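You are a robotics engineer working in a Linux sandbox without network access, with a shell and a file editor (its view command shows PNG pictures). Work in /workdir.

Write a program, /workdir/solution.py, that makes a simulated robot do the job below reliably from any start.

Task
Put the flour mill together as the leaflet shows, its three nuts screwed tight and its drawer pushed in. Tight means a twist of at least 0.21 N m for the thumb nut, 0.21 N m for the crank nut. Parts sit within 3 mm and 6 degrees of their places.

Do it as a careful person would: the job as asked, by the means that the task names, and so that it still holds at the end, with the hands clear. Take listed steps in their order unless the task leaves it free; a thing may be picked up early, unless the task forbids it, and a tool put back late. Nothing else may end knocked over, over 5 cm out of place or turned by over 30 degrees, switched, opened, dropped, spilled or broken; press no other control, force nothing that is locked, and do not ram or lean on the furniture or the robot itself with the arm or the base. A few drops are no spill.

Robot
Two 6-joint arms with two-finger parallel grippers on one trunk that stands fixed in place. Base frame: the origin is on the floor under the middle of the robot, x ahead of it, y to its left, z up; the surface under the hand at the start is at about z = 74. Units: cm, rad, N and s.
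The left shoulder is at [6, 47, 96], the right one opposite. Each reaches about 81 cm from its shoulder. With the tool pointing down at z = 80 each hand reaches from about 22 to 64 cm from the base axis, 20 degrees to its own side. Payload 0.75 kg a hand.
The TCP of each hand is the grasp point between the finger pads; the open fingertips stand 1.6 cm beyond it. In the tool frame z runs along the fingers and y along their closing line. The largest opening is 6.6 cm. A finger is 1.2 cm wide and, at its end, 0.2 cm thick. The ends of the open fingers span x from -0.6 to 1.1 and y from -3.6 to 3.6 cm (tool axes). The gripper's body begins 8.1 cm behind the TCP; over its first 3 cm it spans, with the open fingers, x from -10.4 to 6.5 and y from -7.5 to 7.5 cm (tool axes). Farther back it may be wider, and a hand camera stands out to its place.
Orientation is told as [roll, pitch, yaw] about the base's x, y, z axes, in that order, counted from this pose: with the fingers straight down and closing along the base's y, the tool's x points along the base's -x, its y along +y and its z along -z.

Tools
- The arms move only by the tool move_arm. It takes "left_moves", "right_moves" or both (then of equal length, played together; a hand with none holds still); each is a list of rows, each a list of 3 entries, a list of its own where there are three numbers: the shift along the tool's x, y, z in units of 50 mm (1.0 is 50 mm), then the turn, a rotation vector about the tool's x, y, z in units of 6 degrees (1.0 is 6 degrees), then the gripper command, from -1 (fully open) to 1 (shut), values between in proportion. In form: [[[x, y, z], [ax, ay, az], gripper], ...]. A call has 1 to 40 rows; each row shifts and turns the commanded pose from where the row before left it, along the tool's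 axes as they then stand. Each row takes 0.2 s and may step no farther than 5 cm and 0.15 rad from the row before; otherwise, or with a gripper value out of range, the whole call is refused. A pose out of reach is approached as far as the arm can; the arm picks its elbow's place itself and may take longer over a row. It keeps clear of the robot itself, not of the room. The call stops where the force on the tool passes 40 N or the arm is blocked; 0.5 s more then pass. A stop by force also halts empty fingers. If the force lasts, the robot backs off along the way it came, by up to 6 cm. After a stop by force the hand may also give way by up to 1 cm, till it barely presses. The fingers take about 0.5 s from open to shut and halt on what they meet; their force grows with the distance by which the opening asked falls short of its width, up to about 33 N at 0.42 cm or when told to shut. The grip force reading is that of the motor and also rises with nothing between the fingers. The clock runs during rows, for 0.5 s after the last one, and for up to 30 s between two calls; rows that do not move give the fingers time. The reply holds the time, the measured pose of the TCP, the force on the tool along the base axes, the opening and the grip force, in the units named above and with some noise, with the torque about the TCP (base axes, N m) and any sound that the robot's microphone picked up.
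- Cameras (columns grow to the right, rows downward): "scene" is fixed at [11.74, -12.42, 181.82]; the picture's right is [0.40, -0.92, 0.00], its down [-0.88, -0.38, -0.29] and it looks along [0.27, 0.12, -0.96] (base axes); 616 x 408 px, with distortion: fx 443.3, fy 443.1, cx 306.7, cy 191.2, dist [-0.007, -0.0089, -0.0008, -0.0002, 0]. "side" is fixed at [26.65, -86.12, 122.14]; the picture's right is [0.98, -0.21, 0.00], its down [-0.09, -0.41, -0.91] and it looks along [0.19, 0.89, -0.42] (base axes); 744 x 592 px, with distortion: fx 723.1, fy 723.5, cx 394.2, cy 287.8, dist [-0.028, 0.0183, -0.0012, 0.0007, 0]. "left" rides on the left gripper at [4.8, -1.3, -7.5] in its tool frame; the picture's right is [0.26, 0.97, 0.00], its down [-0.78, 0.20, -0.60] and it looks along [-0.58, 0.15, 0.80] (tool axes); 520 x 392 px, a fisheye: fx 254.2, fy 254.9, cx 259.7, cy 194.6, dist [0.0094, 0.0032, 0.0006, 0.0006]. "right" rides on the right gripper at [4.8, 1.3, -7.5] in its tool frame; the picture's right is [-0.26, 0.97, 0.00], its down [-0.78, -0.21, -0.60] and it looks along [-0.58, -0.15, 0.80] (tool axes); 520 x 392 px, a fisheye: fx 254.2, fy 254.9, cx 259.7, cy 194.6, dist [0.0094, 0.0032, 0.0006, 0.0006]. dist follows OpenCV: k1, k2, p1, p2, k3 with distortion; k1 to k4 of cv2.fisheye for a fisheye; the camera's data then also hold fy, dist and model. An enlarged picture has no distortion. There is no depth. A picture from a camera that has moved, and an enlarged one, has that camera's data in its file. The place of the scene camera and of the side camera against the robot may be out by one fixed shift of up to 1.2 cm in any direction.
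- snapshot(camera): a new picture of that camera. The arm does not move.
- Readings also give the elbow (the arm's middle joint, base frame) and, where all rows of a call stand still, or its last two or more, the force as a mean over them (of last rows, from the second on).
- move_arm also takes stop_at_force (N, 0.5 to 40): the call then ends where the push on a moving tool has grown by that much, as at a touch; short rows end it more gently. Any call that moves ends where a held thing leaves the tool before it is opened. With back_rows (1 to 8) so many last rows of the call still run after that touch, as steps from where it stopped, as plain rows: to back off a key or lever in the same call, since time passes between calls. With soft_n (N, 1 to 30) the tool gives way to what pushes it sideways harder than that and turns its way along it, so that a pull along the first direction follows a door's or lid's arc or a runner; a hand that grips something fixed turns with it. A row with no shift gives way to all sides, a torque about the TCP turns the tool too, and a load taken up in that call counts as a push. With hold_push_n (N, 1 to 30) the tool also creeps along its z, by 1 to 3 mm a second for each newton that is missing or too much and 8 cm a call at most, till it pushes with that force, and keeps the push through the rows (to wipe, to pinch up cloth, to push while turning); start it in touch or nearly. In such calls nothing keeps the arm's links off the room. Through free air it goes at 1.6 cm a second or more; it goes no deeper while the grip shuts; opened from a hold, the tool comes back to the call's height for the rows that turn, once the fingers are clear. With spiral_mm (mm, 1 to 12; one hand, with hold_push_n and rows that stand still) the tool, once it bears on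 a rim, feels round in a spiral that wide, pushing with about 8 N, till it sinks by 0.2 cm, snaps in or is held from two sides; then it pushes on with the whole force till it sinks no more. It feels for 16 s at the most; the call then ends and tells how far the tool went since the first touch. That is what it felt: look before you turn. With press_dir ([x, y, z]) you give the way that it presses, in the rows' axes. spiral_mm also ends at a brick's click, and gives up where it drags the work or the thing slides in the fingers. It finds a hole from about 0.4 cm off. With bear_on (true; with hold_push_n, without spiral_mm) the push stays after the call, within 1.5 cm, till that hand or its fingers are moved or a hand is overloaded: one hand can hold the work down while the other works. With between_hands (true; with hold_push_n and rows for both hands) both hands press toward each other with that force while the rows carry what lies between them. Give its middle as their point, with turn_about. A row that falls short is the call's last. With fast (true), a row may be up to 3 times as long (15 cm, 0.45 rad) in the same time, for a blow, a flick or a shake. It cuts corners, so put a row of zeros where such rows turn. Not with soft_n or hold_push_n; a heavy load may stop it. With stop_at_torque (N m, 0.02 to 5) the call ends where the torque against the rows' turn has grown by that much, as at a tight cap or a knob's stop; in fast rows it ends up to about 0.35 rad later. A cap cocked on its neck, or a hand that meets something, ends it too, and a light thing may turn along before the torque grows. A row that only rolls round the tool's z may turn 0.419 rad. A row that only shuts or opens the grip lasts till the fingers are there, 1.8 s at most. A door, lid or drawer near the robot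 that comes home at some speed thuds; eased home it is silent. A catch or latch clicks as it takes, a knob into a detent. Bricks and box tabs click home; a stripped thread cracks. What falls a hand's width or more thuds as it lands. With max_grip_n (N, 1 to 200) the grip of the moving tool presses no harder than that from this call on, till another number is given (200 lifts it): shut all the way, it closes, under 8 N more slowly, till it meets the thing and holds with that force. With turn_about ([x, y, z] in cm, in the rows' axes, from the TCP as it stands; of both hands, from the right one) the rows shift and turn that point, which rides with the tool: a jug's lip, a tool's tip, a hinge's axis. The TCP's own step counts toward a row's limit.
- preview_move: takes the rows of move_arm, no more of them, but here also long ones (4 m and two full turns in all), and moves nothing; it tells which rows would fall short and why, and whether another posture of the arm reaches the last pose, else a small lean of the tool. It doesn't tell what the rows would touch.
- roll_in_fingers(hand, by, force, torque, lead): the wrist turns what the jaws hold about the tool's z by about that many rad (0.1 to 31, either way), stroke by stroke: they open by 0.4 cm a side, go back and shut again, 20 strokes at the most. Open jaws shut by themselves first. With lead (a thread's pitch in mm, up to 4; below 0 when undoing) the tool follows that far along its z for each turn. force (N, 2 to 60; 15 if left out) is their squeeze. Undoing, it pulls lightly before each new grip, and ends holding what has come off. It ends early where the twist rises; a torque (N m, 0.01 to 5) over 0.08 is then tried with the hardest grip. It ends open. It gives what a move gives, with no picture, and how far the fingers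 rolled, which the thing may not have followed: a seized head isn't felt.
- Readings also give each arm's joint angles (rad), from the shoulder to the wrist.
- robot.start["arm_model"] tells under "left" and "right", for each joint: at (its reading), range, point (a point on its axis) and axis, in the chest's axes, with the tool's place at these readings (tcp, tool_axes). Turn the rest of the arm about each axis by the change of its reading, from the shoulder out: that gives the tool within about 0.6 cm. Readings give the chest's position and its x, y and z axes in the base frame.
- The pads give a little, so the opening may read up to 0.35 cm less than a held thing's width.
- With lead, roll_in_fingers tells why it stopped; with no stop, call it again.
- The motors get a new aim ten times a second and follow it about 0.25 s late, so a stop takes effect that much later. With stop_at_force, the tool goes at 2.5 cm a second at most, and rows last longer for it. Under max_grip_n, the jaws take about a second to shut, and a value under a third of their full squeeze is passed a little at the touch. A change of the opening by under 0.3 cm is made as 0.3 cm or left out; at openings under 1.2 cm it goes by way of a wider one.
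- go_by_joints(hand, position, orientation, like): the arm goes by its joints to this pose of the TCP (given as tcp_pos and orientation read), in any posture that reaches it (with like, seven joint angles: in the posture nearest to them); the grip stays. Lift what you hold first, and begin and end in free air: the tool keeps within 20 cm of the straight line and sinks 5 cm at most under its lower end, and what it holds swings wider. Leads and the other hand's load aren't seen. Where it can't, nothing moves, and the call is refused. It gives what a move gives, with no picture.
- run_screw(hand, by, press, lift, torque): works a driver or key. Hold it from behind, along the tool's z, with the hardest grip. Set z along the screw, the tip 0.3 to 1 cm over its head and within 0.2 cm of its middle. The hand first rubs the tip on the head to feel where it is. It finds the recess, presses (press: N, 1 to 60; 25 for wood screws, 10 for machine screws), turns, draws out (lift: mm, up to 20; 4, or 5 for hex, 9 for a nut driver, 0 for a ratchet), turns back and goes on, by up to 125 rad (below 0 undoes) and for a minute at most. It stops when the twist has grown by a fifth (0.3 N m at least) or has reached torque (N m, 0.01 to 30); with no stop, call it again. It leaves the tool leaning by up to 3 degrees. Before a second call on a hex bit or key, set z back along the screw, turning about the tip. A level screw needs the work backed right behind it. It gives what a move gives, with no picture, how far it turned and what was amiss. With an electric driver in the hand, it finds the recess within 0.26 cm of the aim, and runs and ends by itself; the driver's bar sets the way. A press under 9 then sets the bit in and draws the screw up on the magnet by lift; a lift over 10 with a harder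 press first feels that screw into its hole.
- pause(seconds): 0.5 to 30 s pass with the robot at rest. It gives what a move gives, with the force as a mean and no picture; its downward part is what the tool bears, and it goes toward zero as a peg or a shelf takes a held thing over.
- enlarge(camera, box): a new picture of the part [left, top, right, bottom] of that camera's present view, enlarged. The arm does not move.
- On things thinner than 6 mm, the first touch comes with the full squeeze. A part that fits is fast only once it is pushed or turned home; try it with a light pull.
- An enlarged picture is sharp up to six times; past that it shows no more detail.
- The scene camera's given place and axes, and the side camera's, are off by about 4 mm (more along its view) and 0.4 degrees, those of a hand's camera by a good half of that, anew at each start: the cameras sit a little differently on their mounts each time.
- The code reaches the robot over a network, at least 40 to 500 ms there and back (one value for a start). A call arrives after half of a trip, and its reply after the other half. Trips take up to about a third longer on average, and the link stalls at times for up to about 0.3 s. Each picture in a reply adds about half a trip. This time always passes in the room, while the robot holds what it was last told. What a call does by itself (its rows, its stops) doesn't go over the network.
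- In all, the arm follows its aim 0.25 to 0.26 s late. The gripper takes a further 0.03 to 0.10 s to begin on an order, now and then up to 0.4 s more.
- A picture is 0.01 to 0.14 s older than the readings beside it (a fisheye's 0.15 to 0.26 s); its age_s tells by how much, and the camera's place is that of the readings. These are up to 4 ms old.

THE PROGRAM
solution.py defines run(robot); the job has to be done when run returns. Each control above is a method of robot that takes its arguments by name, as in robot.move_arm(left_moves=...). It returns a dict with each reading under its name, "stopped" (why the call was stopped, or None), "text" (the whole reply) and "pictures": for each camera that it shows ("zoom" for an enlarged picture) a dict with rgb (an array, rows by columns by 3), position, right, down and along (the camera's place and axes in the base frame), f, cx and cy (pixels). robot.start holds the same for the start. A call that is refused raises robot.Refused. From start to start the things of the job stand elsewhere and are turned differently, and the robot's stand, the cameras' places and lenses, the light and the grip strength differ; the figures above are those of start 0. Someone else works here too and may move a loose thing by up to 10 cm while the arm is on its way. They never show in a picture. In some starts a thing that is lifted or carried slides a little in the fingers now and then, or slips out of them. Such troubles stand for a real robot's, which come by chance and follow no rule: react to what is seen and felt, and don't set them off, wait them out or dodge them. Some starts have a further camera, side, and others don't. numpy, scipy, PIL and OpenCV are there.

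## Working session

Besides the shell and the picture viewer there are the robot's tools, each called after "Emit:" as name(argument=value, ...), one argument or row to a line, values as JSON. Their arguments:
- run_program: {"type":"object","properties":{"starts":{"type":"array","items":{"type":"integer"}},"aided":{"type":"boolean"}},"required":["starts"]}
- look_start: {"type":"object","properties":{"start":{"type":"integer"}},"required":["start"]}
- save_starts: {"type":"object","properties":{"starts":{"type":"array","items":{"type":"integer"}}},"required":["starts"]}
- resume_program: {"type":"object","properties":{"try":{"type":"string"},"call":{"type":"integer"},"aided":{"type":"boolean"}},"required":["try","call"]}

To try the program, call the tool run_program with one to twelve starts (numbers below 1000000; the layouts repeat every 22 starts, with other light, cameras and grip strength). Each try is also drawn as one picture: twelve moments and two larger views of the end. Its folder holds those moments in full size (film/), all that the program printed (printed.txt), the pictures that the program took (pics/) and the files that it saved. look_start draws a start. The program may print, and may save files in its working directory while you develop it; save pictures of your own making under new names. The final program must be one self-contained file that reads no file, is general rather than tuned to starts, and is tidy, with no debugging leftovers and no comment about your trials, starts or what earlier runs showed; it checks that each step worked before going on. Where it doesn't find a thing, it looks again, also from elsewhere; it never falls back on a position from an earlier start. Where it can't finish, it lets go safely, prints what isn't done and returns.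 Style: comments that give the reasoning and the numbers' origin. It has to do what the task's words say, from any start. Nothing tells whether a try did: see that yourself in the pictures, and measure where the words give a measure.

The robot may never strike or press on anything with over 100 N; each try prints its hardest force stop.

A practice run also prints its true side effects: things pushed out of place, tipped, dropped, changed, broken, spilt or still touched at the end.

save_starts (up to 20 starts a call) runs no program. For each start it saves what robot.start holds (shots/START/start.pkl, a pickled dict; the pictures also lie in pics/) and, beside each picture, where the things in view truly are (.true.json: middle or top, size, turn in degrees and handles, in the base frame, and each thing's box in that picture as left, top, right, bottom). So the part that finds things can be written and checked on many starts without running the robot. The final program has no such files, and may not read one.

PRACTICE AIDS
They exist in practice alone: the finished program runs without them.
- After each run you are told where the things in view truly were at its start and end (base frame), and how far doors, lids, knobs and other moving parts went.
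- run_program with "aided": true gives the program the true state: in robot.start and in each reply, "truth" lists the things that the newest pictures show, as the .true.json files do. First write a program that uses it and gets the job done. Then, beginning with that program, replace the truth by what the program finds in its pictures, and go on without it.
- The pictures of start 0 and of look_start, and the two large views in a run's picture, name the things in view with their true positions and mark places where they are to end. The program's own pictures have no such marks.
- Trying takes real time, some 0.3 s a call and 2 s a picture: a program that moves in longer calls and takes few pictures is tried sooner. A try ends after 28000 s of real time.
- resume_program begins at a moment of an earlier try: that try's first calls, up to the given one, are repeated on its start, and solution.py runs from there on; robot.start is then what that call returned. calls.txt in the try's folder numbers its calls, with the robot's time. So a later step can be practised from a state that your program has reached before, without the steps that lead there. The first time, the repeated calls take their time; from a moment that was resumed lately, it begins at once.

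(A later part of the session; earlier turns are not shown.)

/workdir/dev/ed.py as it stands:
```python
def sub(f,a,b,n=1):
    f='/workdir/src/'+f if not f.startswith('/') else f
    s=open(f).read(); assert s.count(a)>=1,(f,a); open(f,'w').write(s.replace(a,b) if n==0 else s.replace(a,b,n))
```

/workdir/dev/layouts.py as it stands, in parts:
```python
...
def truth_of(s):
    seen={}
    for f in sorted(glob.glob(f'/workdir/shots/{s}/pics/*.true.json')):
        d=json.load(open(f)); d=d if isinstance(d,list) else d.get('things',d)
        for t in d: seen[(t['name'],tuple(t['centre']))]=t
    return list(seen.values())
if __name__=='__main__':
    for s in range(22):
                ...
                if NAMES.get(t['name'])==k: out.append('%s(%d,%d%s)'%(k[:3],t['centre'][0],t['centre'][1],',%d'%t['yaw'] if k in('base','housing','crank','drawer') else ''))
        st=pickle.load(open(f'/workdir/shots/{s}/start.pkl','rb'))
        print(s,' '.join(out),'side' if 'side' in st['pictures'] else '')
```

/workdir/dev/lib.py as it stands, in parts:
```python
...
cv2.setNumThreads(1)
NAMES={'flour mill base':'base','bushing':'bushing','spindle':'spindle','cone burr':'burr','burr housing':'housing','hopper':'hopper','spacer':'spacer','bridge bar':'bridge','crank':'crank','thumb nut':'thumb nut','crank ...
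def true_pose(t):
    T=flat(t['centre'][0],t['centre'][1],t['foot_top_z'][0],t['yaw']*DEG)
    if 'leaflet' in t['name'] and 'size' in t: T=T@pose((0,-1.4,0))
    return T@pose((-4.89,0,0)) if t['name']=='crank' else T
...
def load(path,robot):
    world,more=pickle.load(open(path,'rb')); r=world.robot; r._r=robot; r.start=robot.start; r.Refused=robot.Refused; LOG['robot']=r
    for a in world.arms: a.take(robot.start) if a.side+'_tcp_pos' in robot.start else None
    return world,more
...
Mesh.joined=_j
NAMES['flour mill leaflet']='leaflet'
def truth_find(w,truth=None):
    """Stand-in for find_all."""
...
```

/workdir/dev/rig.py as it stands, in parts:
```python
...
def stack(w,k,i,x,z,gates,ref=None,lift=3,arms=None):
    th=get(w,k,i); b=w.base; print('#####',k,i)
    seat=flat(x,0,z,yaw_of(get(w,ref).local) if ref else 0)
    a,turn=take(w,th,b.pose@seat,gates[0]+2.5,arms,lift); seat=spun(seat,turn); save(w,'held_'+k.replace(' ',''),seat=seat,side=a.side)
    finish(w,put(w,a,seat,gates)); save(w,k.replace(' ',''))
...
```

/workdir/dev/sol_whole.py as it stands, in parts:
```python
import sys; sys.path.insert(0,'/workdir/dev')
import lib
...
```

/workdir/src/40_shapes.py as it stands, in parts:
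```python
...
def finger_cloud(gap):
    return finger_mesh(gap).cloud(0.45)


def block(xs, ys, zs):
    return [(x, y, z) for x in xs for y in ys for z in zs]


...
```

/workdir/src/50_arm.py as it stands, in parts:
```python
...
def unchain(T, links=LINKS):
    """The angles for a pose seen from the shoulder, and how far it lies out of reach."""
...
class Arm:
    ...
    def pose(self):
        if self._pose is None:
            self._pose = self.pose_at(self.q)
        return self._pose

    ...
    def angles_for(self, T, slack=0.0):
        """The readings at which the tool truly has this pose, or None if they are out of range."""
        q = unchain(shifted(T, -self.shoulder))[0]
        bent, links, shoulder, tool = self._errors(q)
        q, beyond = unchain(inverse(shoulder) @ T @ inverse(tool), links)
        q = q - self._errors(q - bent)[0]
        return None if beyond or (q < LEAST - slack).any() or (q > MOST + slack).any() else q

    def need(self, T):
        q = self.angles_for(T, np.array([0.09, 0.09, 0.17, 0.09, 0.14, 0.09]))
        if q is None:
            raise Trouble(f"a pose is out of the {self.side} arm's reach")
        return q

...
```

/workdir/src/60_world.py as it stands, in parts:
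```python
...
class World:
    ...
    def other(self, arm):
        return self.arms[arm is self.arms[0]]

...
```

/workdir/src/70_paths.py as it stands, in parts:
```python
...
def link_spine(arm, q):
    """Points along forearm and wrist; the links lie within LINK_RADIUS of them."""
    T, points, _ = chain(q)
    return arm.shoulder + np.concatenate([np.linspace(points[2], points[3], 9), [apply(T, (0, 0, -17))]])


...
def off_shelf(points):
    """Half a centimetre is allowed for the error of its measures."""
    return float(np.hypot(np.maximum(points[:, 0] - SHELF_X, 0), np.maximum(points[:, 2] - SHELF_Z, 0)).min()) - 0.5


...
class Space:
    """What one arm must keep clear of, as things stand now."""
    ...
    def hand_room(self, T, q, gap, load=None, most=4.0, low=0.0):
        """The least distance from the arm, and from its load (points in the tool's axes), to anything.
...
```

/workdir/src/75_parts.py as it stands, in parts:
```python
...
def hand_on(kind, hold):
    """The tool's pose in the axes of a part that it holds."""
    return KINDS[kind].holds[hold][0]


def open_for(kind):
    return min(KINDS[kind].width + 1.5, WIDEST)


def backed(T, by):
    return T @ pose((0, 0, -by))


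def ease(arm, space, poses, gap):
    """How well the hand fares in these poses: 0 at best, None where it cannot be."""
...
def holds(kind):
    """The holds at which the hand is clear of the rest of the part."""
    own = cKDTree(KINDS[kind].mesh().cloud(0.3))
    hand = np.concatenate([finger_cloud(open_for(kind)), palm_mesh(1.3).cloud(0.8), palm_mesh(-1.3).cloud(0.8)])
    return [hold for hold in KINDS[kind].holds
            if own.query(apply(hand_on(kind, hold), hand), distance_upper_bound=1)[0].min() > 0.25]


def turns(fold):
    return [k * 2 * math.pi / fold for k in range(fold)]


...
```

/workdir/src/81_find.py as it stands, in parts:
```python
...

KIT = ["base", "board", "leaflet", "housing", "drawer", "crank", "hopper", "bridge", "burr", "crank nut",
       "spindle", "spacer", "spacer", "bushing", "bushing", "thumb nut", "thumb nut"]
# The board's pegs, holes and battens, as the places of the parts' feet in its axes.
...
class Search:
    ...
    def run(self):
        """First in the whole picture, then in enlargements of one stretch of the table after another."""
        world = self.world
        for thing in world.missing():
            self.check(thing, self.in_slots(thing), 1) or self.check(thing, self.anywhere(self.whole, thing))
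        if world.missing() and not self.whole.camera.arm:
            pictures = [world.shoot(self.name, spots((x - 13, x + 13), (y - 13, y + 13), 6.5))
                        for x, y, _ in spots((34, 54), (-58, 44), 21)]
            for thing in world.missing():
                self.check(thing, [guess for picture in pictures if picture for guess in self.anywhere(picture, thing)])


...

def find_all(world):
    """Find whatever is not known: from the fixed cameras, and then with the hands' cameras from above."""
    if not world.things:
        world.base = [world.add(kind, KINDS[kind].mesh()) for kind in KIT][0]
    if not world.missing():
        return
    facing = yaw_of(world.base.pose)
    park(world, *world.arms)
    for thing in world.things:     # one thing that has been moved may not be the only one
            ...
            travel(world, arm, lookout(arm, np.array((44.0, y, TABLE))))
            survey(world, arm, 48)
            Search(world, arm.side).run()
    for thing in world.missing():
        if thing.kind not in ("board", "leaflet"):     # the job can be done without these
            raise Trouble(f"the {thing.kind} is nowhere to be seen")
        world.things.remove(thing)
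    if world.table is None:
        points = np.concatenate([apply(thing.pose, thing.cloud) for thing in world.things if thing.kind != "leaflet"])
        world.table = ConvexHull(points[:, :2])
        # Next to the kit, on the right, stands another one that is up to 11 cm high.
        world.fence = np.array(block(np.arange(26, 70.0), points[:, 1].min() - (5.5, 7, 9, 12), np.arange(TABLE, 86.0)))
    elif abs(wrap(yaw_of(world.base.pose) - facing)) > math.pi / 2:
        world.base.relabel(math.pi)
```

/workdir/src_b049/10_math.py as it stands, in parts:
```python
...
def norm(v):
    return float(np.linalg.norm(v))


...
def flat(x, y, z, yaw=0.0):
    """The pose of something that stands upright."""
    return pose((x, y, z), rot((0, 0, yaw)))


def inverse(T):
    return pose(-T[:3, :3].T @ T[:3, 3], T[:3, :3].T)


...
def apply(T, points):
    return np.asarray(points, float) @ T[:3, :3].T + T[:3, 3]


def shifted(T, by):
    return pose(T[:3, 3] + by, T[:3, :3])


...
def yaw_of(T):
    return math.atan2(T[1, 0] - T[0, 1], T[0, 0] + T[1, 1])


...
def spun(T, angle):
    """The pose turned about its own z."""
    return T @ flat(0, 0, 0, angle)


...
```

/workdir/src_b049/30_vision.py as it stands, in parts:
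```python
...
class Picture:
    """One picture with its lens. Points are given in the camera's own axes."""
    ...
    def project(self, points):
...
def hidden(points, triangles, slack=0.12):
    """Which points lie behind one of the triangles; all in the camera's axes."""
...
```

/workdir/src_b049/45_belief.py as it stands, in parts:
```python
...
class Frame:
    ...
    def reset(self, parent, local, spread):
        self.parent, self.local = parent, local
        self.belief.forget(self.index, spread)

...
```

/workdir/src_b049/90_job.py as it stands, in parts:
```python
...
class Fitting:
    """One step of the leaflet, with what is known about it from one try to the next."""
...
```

View /workdir/pics/m.png

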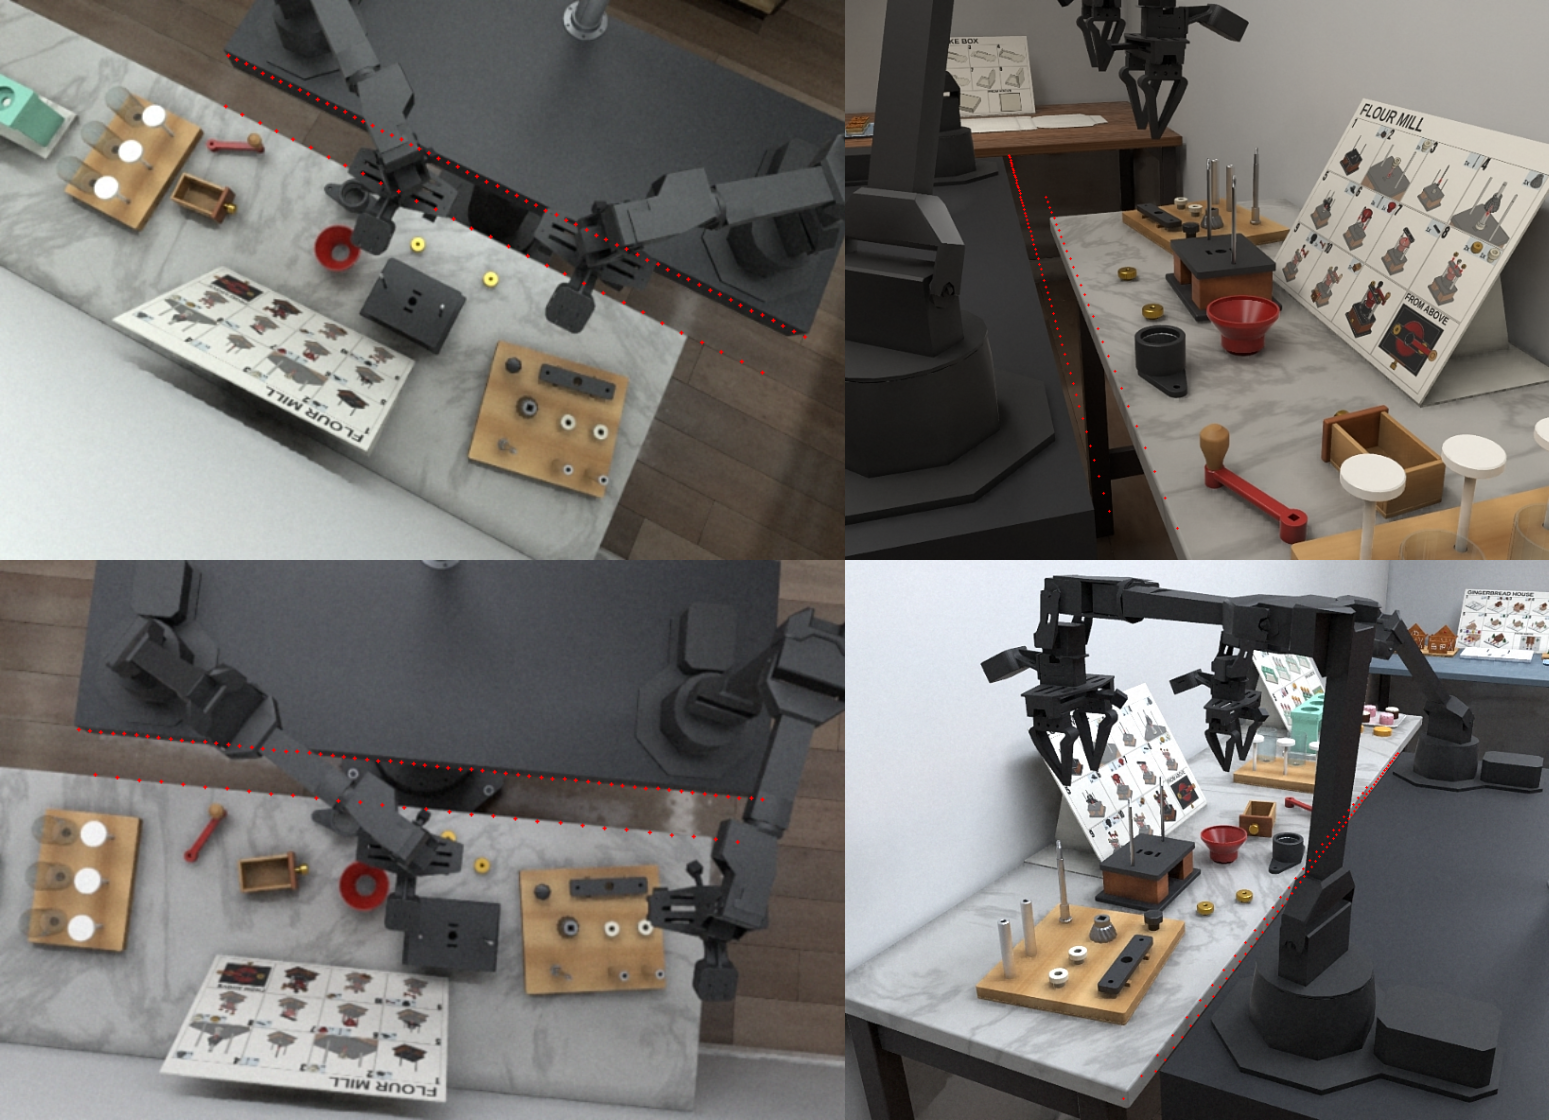

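```bash
cd /workdir; pkill -f dry.py; cat > dev/dry.py <<'EOF'
"""The whole program without physics: the arms go where they are told.  dry.py SEED[:step] ...; env SHAKE=n moves things at random."""
import sys; sys.path.insert(0,'/workdir/dev')
import lib, layouts, traceback
from lib import *
class Fake:
    def __init__(s,start): s.start=start; s.clock=0
    def __getstate__(s): return dict(clock=s.clock)
W={}
def follow(s,path,free=True,push=None,point=None):
    s.q=np.array(path[-1]); s._pose=None; s.aim=s.q.copy(); s.robot.clock+=0.2*len(path)+0.8
    nut=[t for t in W['w'].things if 'nut' in t.kind and t.parent is W['w'].base]
    s.reply=dict(s.reply); s.reply[s.side+'_moment']=[0,0,0.5*(s.opening==0 and any(t.local[2,3]<{'thumb nut':17.37,'crank nut':20.31}[t.kind] for t in nut))]
def inch(s,way,point,free=True): follow(s,[s.need(shifted(s.pose,way))])
def grip(s,opening,**k): s.opening=min(opening,WIDEST); s.gap=s.opening; s.robot.clock+=1.5
Arm.follow,Arm.inch,Arm.grip=follow,inch,grip
Arm.rest=Arm.relax=Arm.settle=lambda s:None
World.shoot=lambda s,*a,**k:1
def see(s,p,t,moves=()): t.support=1; return True
World.see=see; World.set_camera=lambda s,a:None
def shut(arm,thing,width): arm.opening=0; arm.gap=width
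lib.shut_on=shut; lib.has_width=lambda a,w:True; lib.PITCH=0.6
def find(w):
    W['w']=w; seed=W['seed']
    if not w.things:
        tr=list(layouts.truth_of(seed)); get=lambda n:[t for t in tr if t['name']==n]
        if not get('mill parts board'):
            br,sp=true_pose(get('bridge bar')[0]),true_pose(get('spindle')[0])
            B=min((spun(br,a)@pose((3,7.5,0)) for a in (0,math.pi)),key=lambda B:norm(apply(B,(7,7,0))[:2]-sp[:2,3]))
            tr.append(dict(name='mill parts board',centre=B[:3,3],foot_top_z=[74,76],yaw=yaw_of(B)/DEG,tilt=0))
        if seed==10: tr.append(dict(name='flour mill leaflet',centre=[65.8,-25.8,0],foot_top_z=[74,0],yaw=-90,tilt=0))
        truth_find(w,tr)
        if os.environ.get('SHAKE'): shake(w,seed+1000*int(os.environ['SHAKE']))
        lib.mark_out(w)
    for t in w.things: t.known=True
def shake(w,seed):
    rng=np.random.default_rng(seed)
    for a in w.arms: a.hidden[:]=rng.normal(size=len(HIDDEN))*HIDDEN; a._pose=None
    for t in w.things:
        if t.kind in ('housing','hopper','crank','drawer','thumb nut'):
            for _ in range(50):
                T=shifted(t.pose@pose(t.mesh.middle*(1,1,0))@flat(0,0,0,rng.uniform(0,6.28))@pose(-t.mesh.middle*(1,1,0)),np.r_[rng.uniform(-7,7,2),0]); p=apply(T,t.cloud)[:,:2]
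                o=cKDTree(np.concatenate([apply(u.pose,u.cloud)[:,:2] for u in w.things if u is not t]))
                if p[:,0].min()>25.5 and o.query(p)[0].min()>1.5: t.reset(None,T,PUSHED[0]); break
lib.find_all=find; lib.TRIES=1; lib.get_bearings=lambda w:None
t0=[time.process_time()]
def note(*a):
    if a[0].strip().split()[0] in ('take','aside','base','swing','crank','#####'):
        if a[0]=='#####':
            os.makedirs('/tmp/dry',exist_ok=True)
            for arm in a[2].arms: arm.reply={k:v for k,v in arm.reply.items() if k!='pictures'}
            for c in a[2].cameras.values(): c.lens=None
            pickle.dump(a[2],open('/tmp/dry/%d_%s.pkl'%(W['seed'],a[1].replace(' ','_')),'wb')); a=(a[1],)
        print('  ',*[x.round(0) if isinstance(x,np.ndarray) else x for x in a],'(%.0fs)'%(time.process_time()-t0[0]),flush=True); t0[0]=time.process_time()
lib.note=note
_W=World.__init__; ALL=list(STEPS); _prepare=lib.prepare; _place=lib.place_base
def get(seed,step):
    w=W['w']=pickle.load(open('/tmp/dry/%d_%s.pkl'%(seed,step),'rb')); W['seed']=seed; return w
def dry(seed,step=None):
    W['seed']=seed; r=Fake(pickle.load(open(f'/workdir/shots/{seed}/start.pkl','rb')))
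    def init(s,r): _W(s,r); W['w']=s
    World.__init__=init; lib.World=World; lib.STEPS=ALL; lib.prepare=_prepare; lib.place_base=_place
    if step:
        w=get(seed,step); r=w.robot; lib.World=lambda r:w; lib.prepare=lib.place_base=lambda w:None
        lib.STEPS=ALL[[s.name.replace(' ','_') for s in ALL].index(step):]
    if os.environ.get('BASE'): lib.STEPS=[]; lib.turn_crank=lambda *a:None
    print('=== layout',seed)
    try: lib.run(r)
    except Exception: traceback.print_exc(file=sys.stdout)
    print('clock %.0f'%r.clock)
def why(arm,space,poses,gap):
    out=[]
    for T in poses:
        q=arm.angles_for(T)
        if q is None:
            q,b=unchain(shifted(T,-arm.shoulder)); return 'far%.1f'%b if b else 'j'+''.join(str(k) for k in np.flatnonzero((q<LEAST)|(q>MOST)))
    for k,T in enumerate(poses):
        q=arm.angles_for(T); r=space.hand_room(T,q,gap,most=2.0,low=1.0)
        if r<0.45:
            h=np.concatenate([apply(T,arm.palm_cloud),apply(T,finger_cloud(round(gap,1)))]); d,i=space.tree.query(h)
            if off_shelf(h)<=r+1e-6: return 'shelf'
            if off_shelf(link_spine(arm,q))-LINK_RADIUS<=r+1e-6: return 'shelfL'
            p=space.tree.data[i[d.argmin()]]; return 'room%d(%d,%d,%d)'%(k,*p)
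    return '%.1f'%ease(arm,space,poses,gap)
def explain(w,thing,T=None,clear=LIFT,fold=None,every=1):
    T=thing.pose if T is None else T
    for arm in w.arms:
        space=Space(w,arm,without=(thing,w.other(arm))); c=collections.Counter()
        for hold,turn in itertools.product(holds(thing.kind),turns(fold or KINDS[thing.kind].fold)):
            hand=spun(T,turn)@hand_on(thing.kind,hold)
            r=why(arm,space,[hand,backed(hand,HOVER/2),backed(hand,HOVER),shifted(hand,clear/2),shifted(hand,clear)],open_for(thing.kind))
            if not r.startswith('far') or float(r[3:])<2: c[hold,round(turn/DEG),r]+=1
        print(arm.side,thing.kind,T[:3,3],round(yaw_of(T)/DEG),*['%s/%d:%s'%(k[0],k[1],k[2]) for k in list(c)[::every]])
if __name__=='__main__':
    for s in sys.argv[1:]: dry(int(s.split(':')[0]),(s.split(':')+[None])[1])
EOF
cat > /tmp/e2.py <<'EOF'
import sys; sys.path.insert(0,'/workdir/dev')
from ed import sub
sub('81_find.py','''        points = np.concatenate([apply(thing.pose, thing.cloud) for thing in world.things if thing.kind != "leaflet"])
        world.table = ConvexHull(points[:, :2])
        # Next to the kit, on the right, stands another one that is up to 11 cm high.
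        world.fence = np.array(block(np.arange(26, 70.0), points[:, 1].min() - (5.5, 7, 9, 12), np.arange(TABLE, 86.0)))
''','''        mark_out(world)
''')
sub('81_find.py','''def find_all(world):''','''def mark_out(world):
    """Where the kit stands there is table. Next to it, on the right, stands another one that is up to 11 cm high."""
    points = np.concatenate([apply(thing.pose, thing.cloud) for thing in world.things if thing.kind != "leaflet"])
    world.table = ConvexHull(points[:, :2])
    world.fence = np.array(block(np.arange(26, 70.0), points[:, 1].min() - (5.5, 7, 9, 12), np.arange(TABLE, 86.0)))


def find_all(world):''')
EOF
python3 /tmp/e2.py; export OMP_NUM_THREADS=1; (python3 dev/dry.py 7 4 6 12 > logs/dryA.txt 2>&1 &); python3 dev/dry.py 15 14 19 16 > logs/dryB.txt 2>&1; sleep 20; grep -E 'Stopped|===|Error' logs/dry[AB].txt | cut -c1-100; ls /tmp/dry | wc -l
```

```text
logs/dryA.txt:=== layout 7
logs/dryA.txt:Stopped: no hand can get at the crank. Not done: crank, crank nut, drawer.
logs/dryA.txt:=== layout 4
logs/dryA.txt:Stopped: no hand can get at the crank. Not done: crank, crank nut, drawer.
logs/dryA.txt:=== layout 6
logs/dryA.txt:Stopped: no hand can get at the crank. Not done: crank, crank nut, drawer.
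logs/dryA.txt:=== layout 12
logs/dryA.txt:Stopped: no hand can reach the bridge's place. Not done: bridge, upper bushing, first 
logs/dryB.txt:=== layout 15
logs/dryB.txt:Stopped: no hand can reach the bridge's place. Not done: bridge, upper bushing, first 
logs/dryB.txt:=== layout 14
logs/dryB.txt:Stopped: no hand can reach the drawer's place. Not done: drawer.
logs/dryB.txt:=== layout 19
logs/dryB.txt:Stopped: no hand can get at the housing. Not done: burr housing, first spacer, second 
logs/dryB.txt:=== layout 16
logs/dryB.txt:Stopped: a pose is out of the right arm's reach. Not done: lower bushing, spindle, con
70
```

```bash
cd /workdir; export OMP_NUM_THREADS=1; cat > /tmp/x.py <<'EOF'
import sys; sys.path.insert(0,'/workdir/dev')
from dry import *
for s in (7,4,6):
    w=get(s,'crank'); explain(w,w.all('crank')[0])
for s in (12,15):
    w=get(s,'bridge'); f=Fitting(w,STEPS[7]); explain(w,w.all('bridge')[0],*f.course)
w=get(14,'drawer'); f=Fitting(w,STEPS[-1]); explain(w,w.all('drawer')[0],*f.course)
w=get(19,'burr_housing'); explain(w,w.all('housing')[0],every=5); f=Fitting(w,STEPS[3]); explain(w,w.all('housing')[0],*f.course,every=3)
EOF
python3 /tmp/x.py; tail -12 logs/dryB.txt
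```

```text
left crank [ 37.98 -39.67  74.  ] 151
right crank [ 37.98 -39.67  74.  ] 151 (0, 30)/0:room0(37,-47,85) (0, 36)/0:room0(37,-47,83) (0, 22)/0:room0(37,-47,85) (0, 42)/0:room0(43,-46,83) (0, 12)/0:room0(34,-46,85)
left crank [ 37.26 -43.65  74.  ] 50
right crank [ 37.26 -43.65  74.  ] 50 (0, 30)/0:room0(40,-50,83) (0, 36)/0:room0(35,-50,84) (0, 22)/0:room0(39,-50,84) (0, 42)/0:room0(36,-50,81) (0, 12)/0:room0(42,-50,84)
left crank [ 43.12 -44.23  74.  ] 43
right crank [ 43.12 -44.23  74.  ] 43 (0, 30)/0:room0(45,-50,83) (0, 36)/0:room0(40,-50,84) (0, 22)/0:room0(47,-50,84) (0, 42)/0:room0(40,-50,85) (0, 12)/0:room0(47,-50,85)
left bridge [56.1   3.   90.36] -90 (0, 35)/0:far0.4 (0, 42)/0:j2
right bridge [56.1   3.   90.36] -90
left bridge [54.3   1.6  90.36] -90 (0, 35)/0:j2 (0, 25)/0:far1.9 (0, 42)/0:far0.1
right bridge [54.3   1.6  90.36] -90 (0, 35)/180:far1.5 (0, 42)/180:far0.0
left drawer [38.04 -4.6  75.2 ] -90 (90, 35)/0:shelf (90, 25)/0:room0(43,-4,92) (90, 42)/0:shelf (90, 12)/0:room0(43,-2,90)
right drawer [38.04 -4.6  75.2 ] -90 (90, 35)/0:shelf (90, 25)/0:room0(43,-4,92) (90, 42)/0:shelf (90, 12)/0:room0(43,-2,90) (270, 35)/0:j12 (270, 25)/0:j12 (270, 42)/0:far1.3 (270, 12)/0:room0(42,0,90)
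left housing [ 42.2 -18.4  74. ] 100 (0, 42)/180:far1.5 (30, 48)/180:j1 (195, 48)/0:j1
right housing [ 42.2 -18.4  74. ] 100 (0, 42)/0:room0(47,-20,79) (0, 48)/180:-0.7 (15, 42)/0:room0(48,-18,78) (15, 48)/180:-0.4 (30, 42)/0:room0(48,-17,79) (30, 48)/180:-0.4 (45, 42)/0:room0(49,-24,79) (45, 48)/180:-0.5 (60, 42)/0:-1.4 (60, 48)/180:-0.6 (75, 42)/0:j12 (75, 48)/180:-0.8 (90, 42)/0:j124 (90, 48)/180:-1.6 (105, 42)/0:j1 (105, 48)/180:-2.6 (120, 42)/0:j15 (120, 48)/180:j35 (135, 42)/0:j1 (135, 48)/180:-2.4 (150, 42)/0:j1 (150, 48)/180:-1.7 (165, 42)/0:-2.1 (165, 48)/180:room0(47,-22,79) (180, 42)/0:-0.4 (180, 48)/180:room0(47,-21,78) (195, 42)/0:-0.4 (195, 48)/180:room0(47,-20,79) (210, 42)/0:-0.4 (210, 48)/180:room0(47,-19,79) (225, 42)/0:-0.4 (225, 48)/180:room0(51,-25,79) (240, 42)/0:-0.5 (240, 48)/180:-2.2 (255, 42)/0:-0.9 (255, 48)/180:j1 (270, 42)/0:-1.7 (270, 48)/180:j124 (285, 42)/0:-2.8 (285, 48)/180:far0.6 (300, 42)/0:j35 (300, 48)/180:far0.9 (315, 42)/0:-2.5 (315, 48)/180:far0.5 (330, 42)/0:-1.7 (330, 48)/180:j1 (345, 42)/0:-1.8 (345, 48)/180:j1
left housing [51.41  5.4  80.8 ] -2 (0, 42)/0:room0(45,5,91) (0, 25)/0:room0(46,5,91) (15, 35)/0:room0(45,5,91) (15, 12)/0:j2 (30, 48)/0:far0.2 (45, 42)/0:far1.6 (45, 25)/0:far1.3 (60, 35)/180:far0.2 (60, 12)/180:far1.0 (75, 48)/180:room0(57,5,87) (90, 42)/180:-1.4 (90, 25)/180:j2 (105, 35)/180:room0(45,5,88) (105, 12)/180:j2 (120, 48)/180:room0(45,5,86) (135, 42)/180:room0(45,5,86) (135, 25)/180:room0(45,5,91) (150, 35)/180:room0(46,5,91) (150, 12)/180:far1.6 (165, 48)/180:room0(45,5,91) (180, 42)/180:room0(45,5,91) (180, 25)/180:room0(46,5,91) (195, 35)/180:room0(45,5,91) (195, 12)/180:j2 (210, 48)/180:far0.2 (225, 42)/180:far1.6 (225, 25)/180:far1.3 (240, 35)/0:far0.2 (240, 12)/0:far1.0 (255, 48)/0:room0(57,5,87) (270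, 42)/0:-1.4 (270, 25)/0:j2 (285, 35)/0:room0(45,5,88) (285, 12)/0:j2 (300, 48)/0:room0(45,5,86) (315, 42)/0:room0(45,5,86) (315, 25)/0:room0(45,5,91) (330, 35)/0:room0(46,5,91) (330, 12)/0:far1.6 (345, 48)/0:room0(45,5,91)
right housing [51.41  5.4  80.8 ] -2 (0, 42)/0:far1.2 (15, 35)/0:j12 (30, 35)/0:far1.4 (45, 42)/0:room0(46,5,90) (45, 25)/0:far0.8 (60, 48)/0:room0(45,5,90) (75, 35)/0:j2 (90, 42)/0:j2 (105, 42)/0:far1.8 (180, 48)/180:far0.4 (195, 48)/180:j2 (210, 48)/180:room0(45,5,92) (225, 35)/180:far0.6 (240, 42)/180:room0(45,5,86) (240, 25)/180:far0.8 (255, 48)/180:room0(45,5,87) (270, 35)/180:far0.4 (285, 48)/180:far1.1
Stopped: no hand can get at the housing. Not done: burr housing, first spacer, second spacer, hopper, bridge, upper bushing, first thumb nut, second thumb nut, crank, crank nut, drawer.
clock 244
=== layout 16
   base move 15.0 11.2 5.6 [ 45. -11.] -162 ['thumb nut', 'thumb nut'] right (18s)
     aside thumb nut [40.  9.] 0 (5s)
     take thumb nut right (0, 35) -0.51 15 90 (0s)
   base move 15.0 11.9 5.6 [ 45. -11.] -162 ['thumb nut'] right (1s)
     aside thumb nut [43.  3.] 0 (5s)
     take thumb nut left (0, 35) -0.43 330 30 (0s)
   base move 15.0 12.6 5.6 [ 45. -11.] -162 [] right (1s)
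Stopped: a pose is out of the right arm's reach. Not done: lower bushing, spindle, cone burr, burr housing, first spacer, second spacer, hopper, bridge, upper bushing, first thumb nut, second thumb nut, crank, crank nut, drawer.
clock 101
```

```bash
cd /workdir; grep -v '   fit' runs/049_start51/printed.txt | grep -E 'base|drag|!!' | cut -c1-150 | head -40; export OMP_NUM_THREADS=1; python3 - <<'EOF'
import sys; sys.path.insert(0,'/workdir/dev')
from lib import *
ims=[]
for s in range(22):
    st=pickle.load(open(f'shots/{s}/start.pkl','rb')); P=Picture(st['pictures']['scene'])
    xs,ys=np.meshgrid(np.arange(20,75,0.3),np.arange(-85,-25,0.3))
    px=P.project(apply(inverse(P.told),np.stack([xs,ys,0*xs+74],-1).reshape(-1,3))).reshape(*xs.shape,2).astype(np.float32)
    im=cv2.remap(P.rgb,px,None,cv2.INTER_LINEAR); cv2.putText(im,str(s),(3,15),0,0.5,(255,0,255),1); ims.append(im)
ims+=[0*im]*2
cv2.imwrite('pics/m.png',np.vstack([np.hstack(ims[k:k+8]) for k in (0,8,16)])[...,::-1])
EOF
```

```text
    guess base [46.06  8.54 74.  ] 88 score 0.257 merit 0.67 colour 0.72 n 851
base move 68.6 44.9 5.6 [42.29  4.61] 166 ['thumb nut'] left
base move 68.6 45.2 5.6 [43.    0.42] -149 ['hopper'] left
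!! no hand can get at the hopper call 71 clock 171.2
base: no hand can get at the hopper; trying again
base move 68.5 45.1 5.6 [42.87  0.42] -149 ['hopper'] left
!! no hand can get at the hopper call 83 clock 201.5
base: no hand can get at the hopper; trying again
base move 68.6 45.2 5.6 [42.81  0.47] -149 ['hopper'] left
!! no hand can get at the hopper call 95 clock 229.7
base: no hand can get at the hopper; trying again
base move 68.6 45.2 5.6 [42.79  0.5 ] -149 ['hopper'] left
!! no hand can get at the hopper call 107 clock 257.2
base: no hand can get at the hopper; trying again
base move 68.6 35.7 5.6 [42.65  6.14] 151 [] left
   drag 4 0.38 0.57 [14.7, -1.0, 0.0]
   drag 5 0.74 0.57 [12.1, 4.8, -1.1]
   drag 7 0.52 0.57 [6.7, 11.0, -0.3]
base: a pose is out of the left arm's reach; trying again
      truth: flour mill base [43.1, 8.6, 83.5] yaw -59.0 tilt 0
!! the fingers missed the housing call 273 clock 504.1
!! the fingers missed the housing call 288 clock 520.0
!! the fingers missed the housing call 303 clock 536.5
!! the fingers missed the housing call 318 clock 552.7
!! the fingers missed the housing call 333 clock 568.9
!! the fingers missed the housing call 348 clock 585.4
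```

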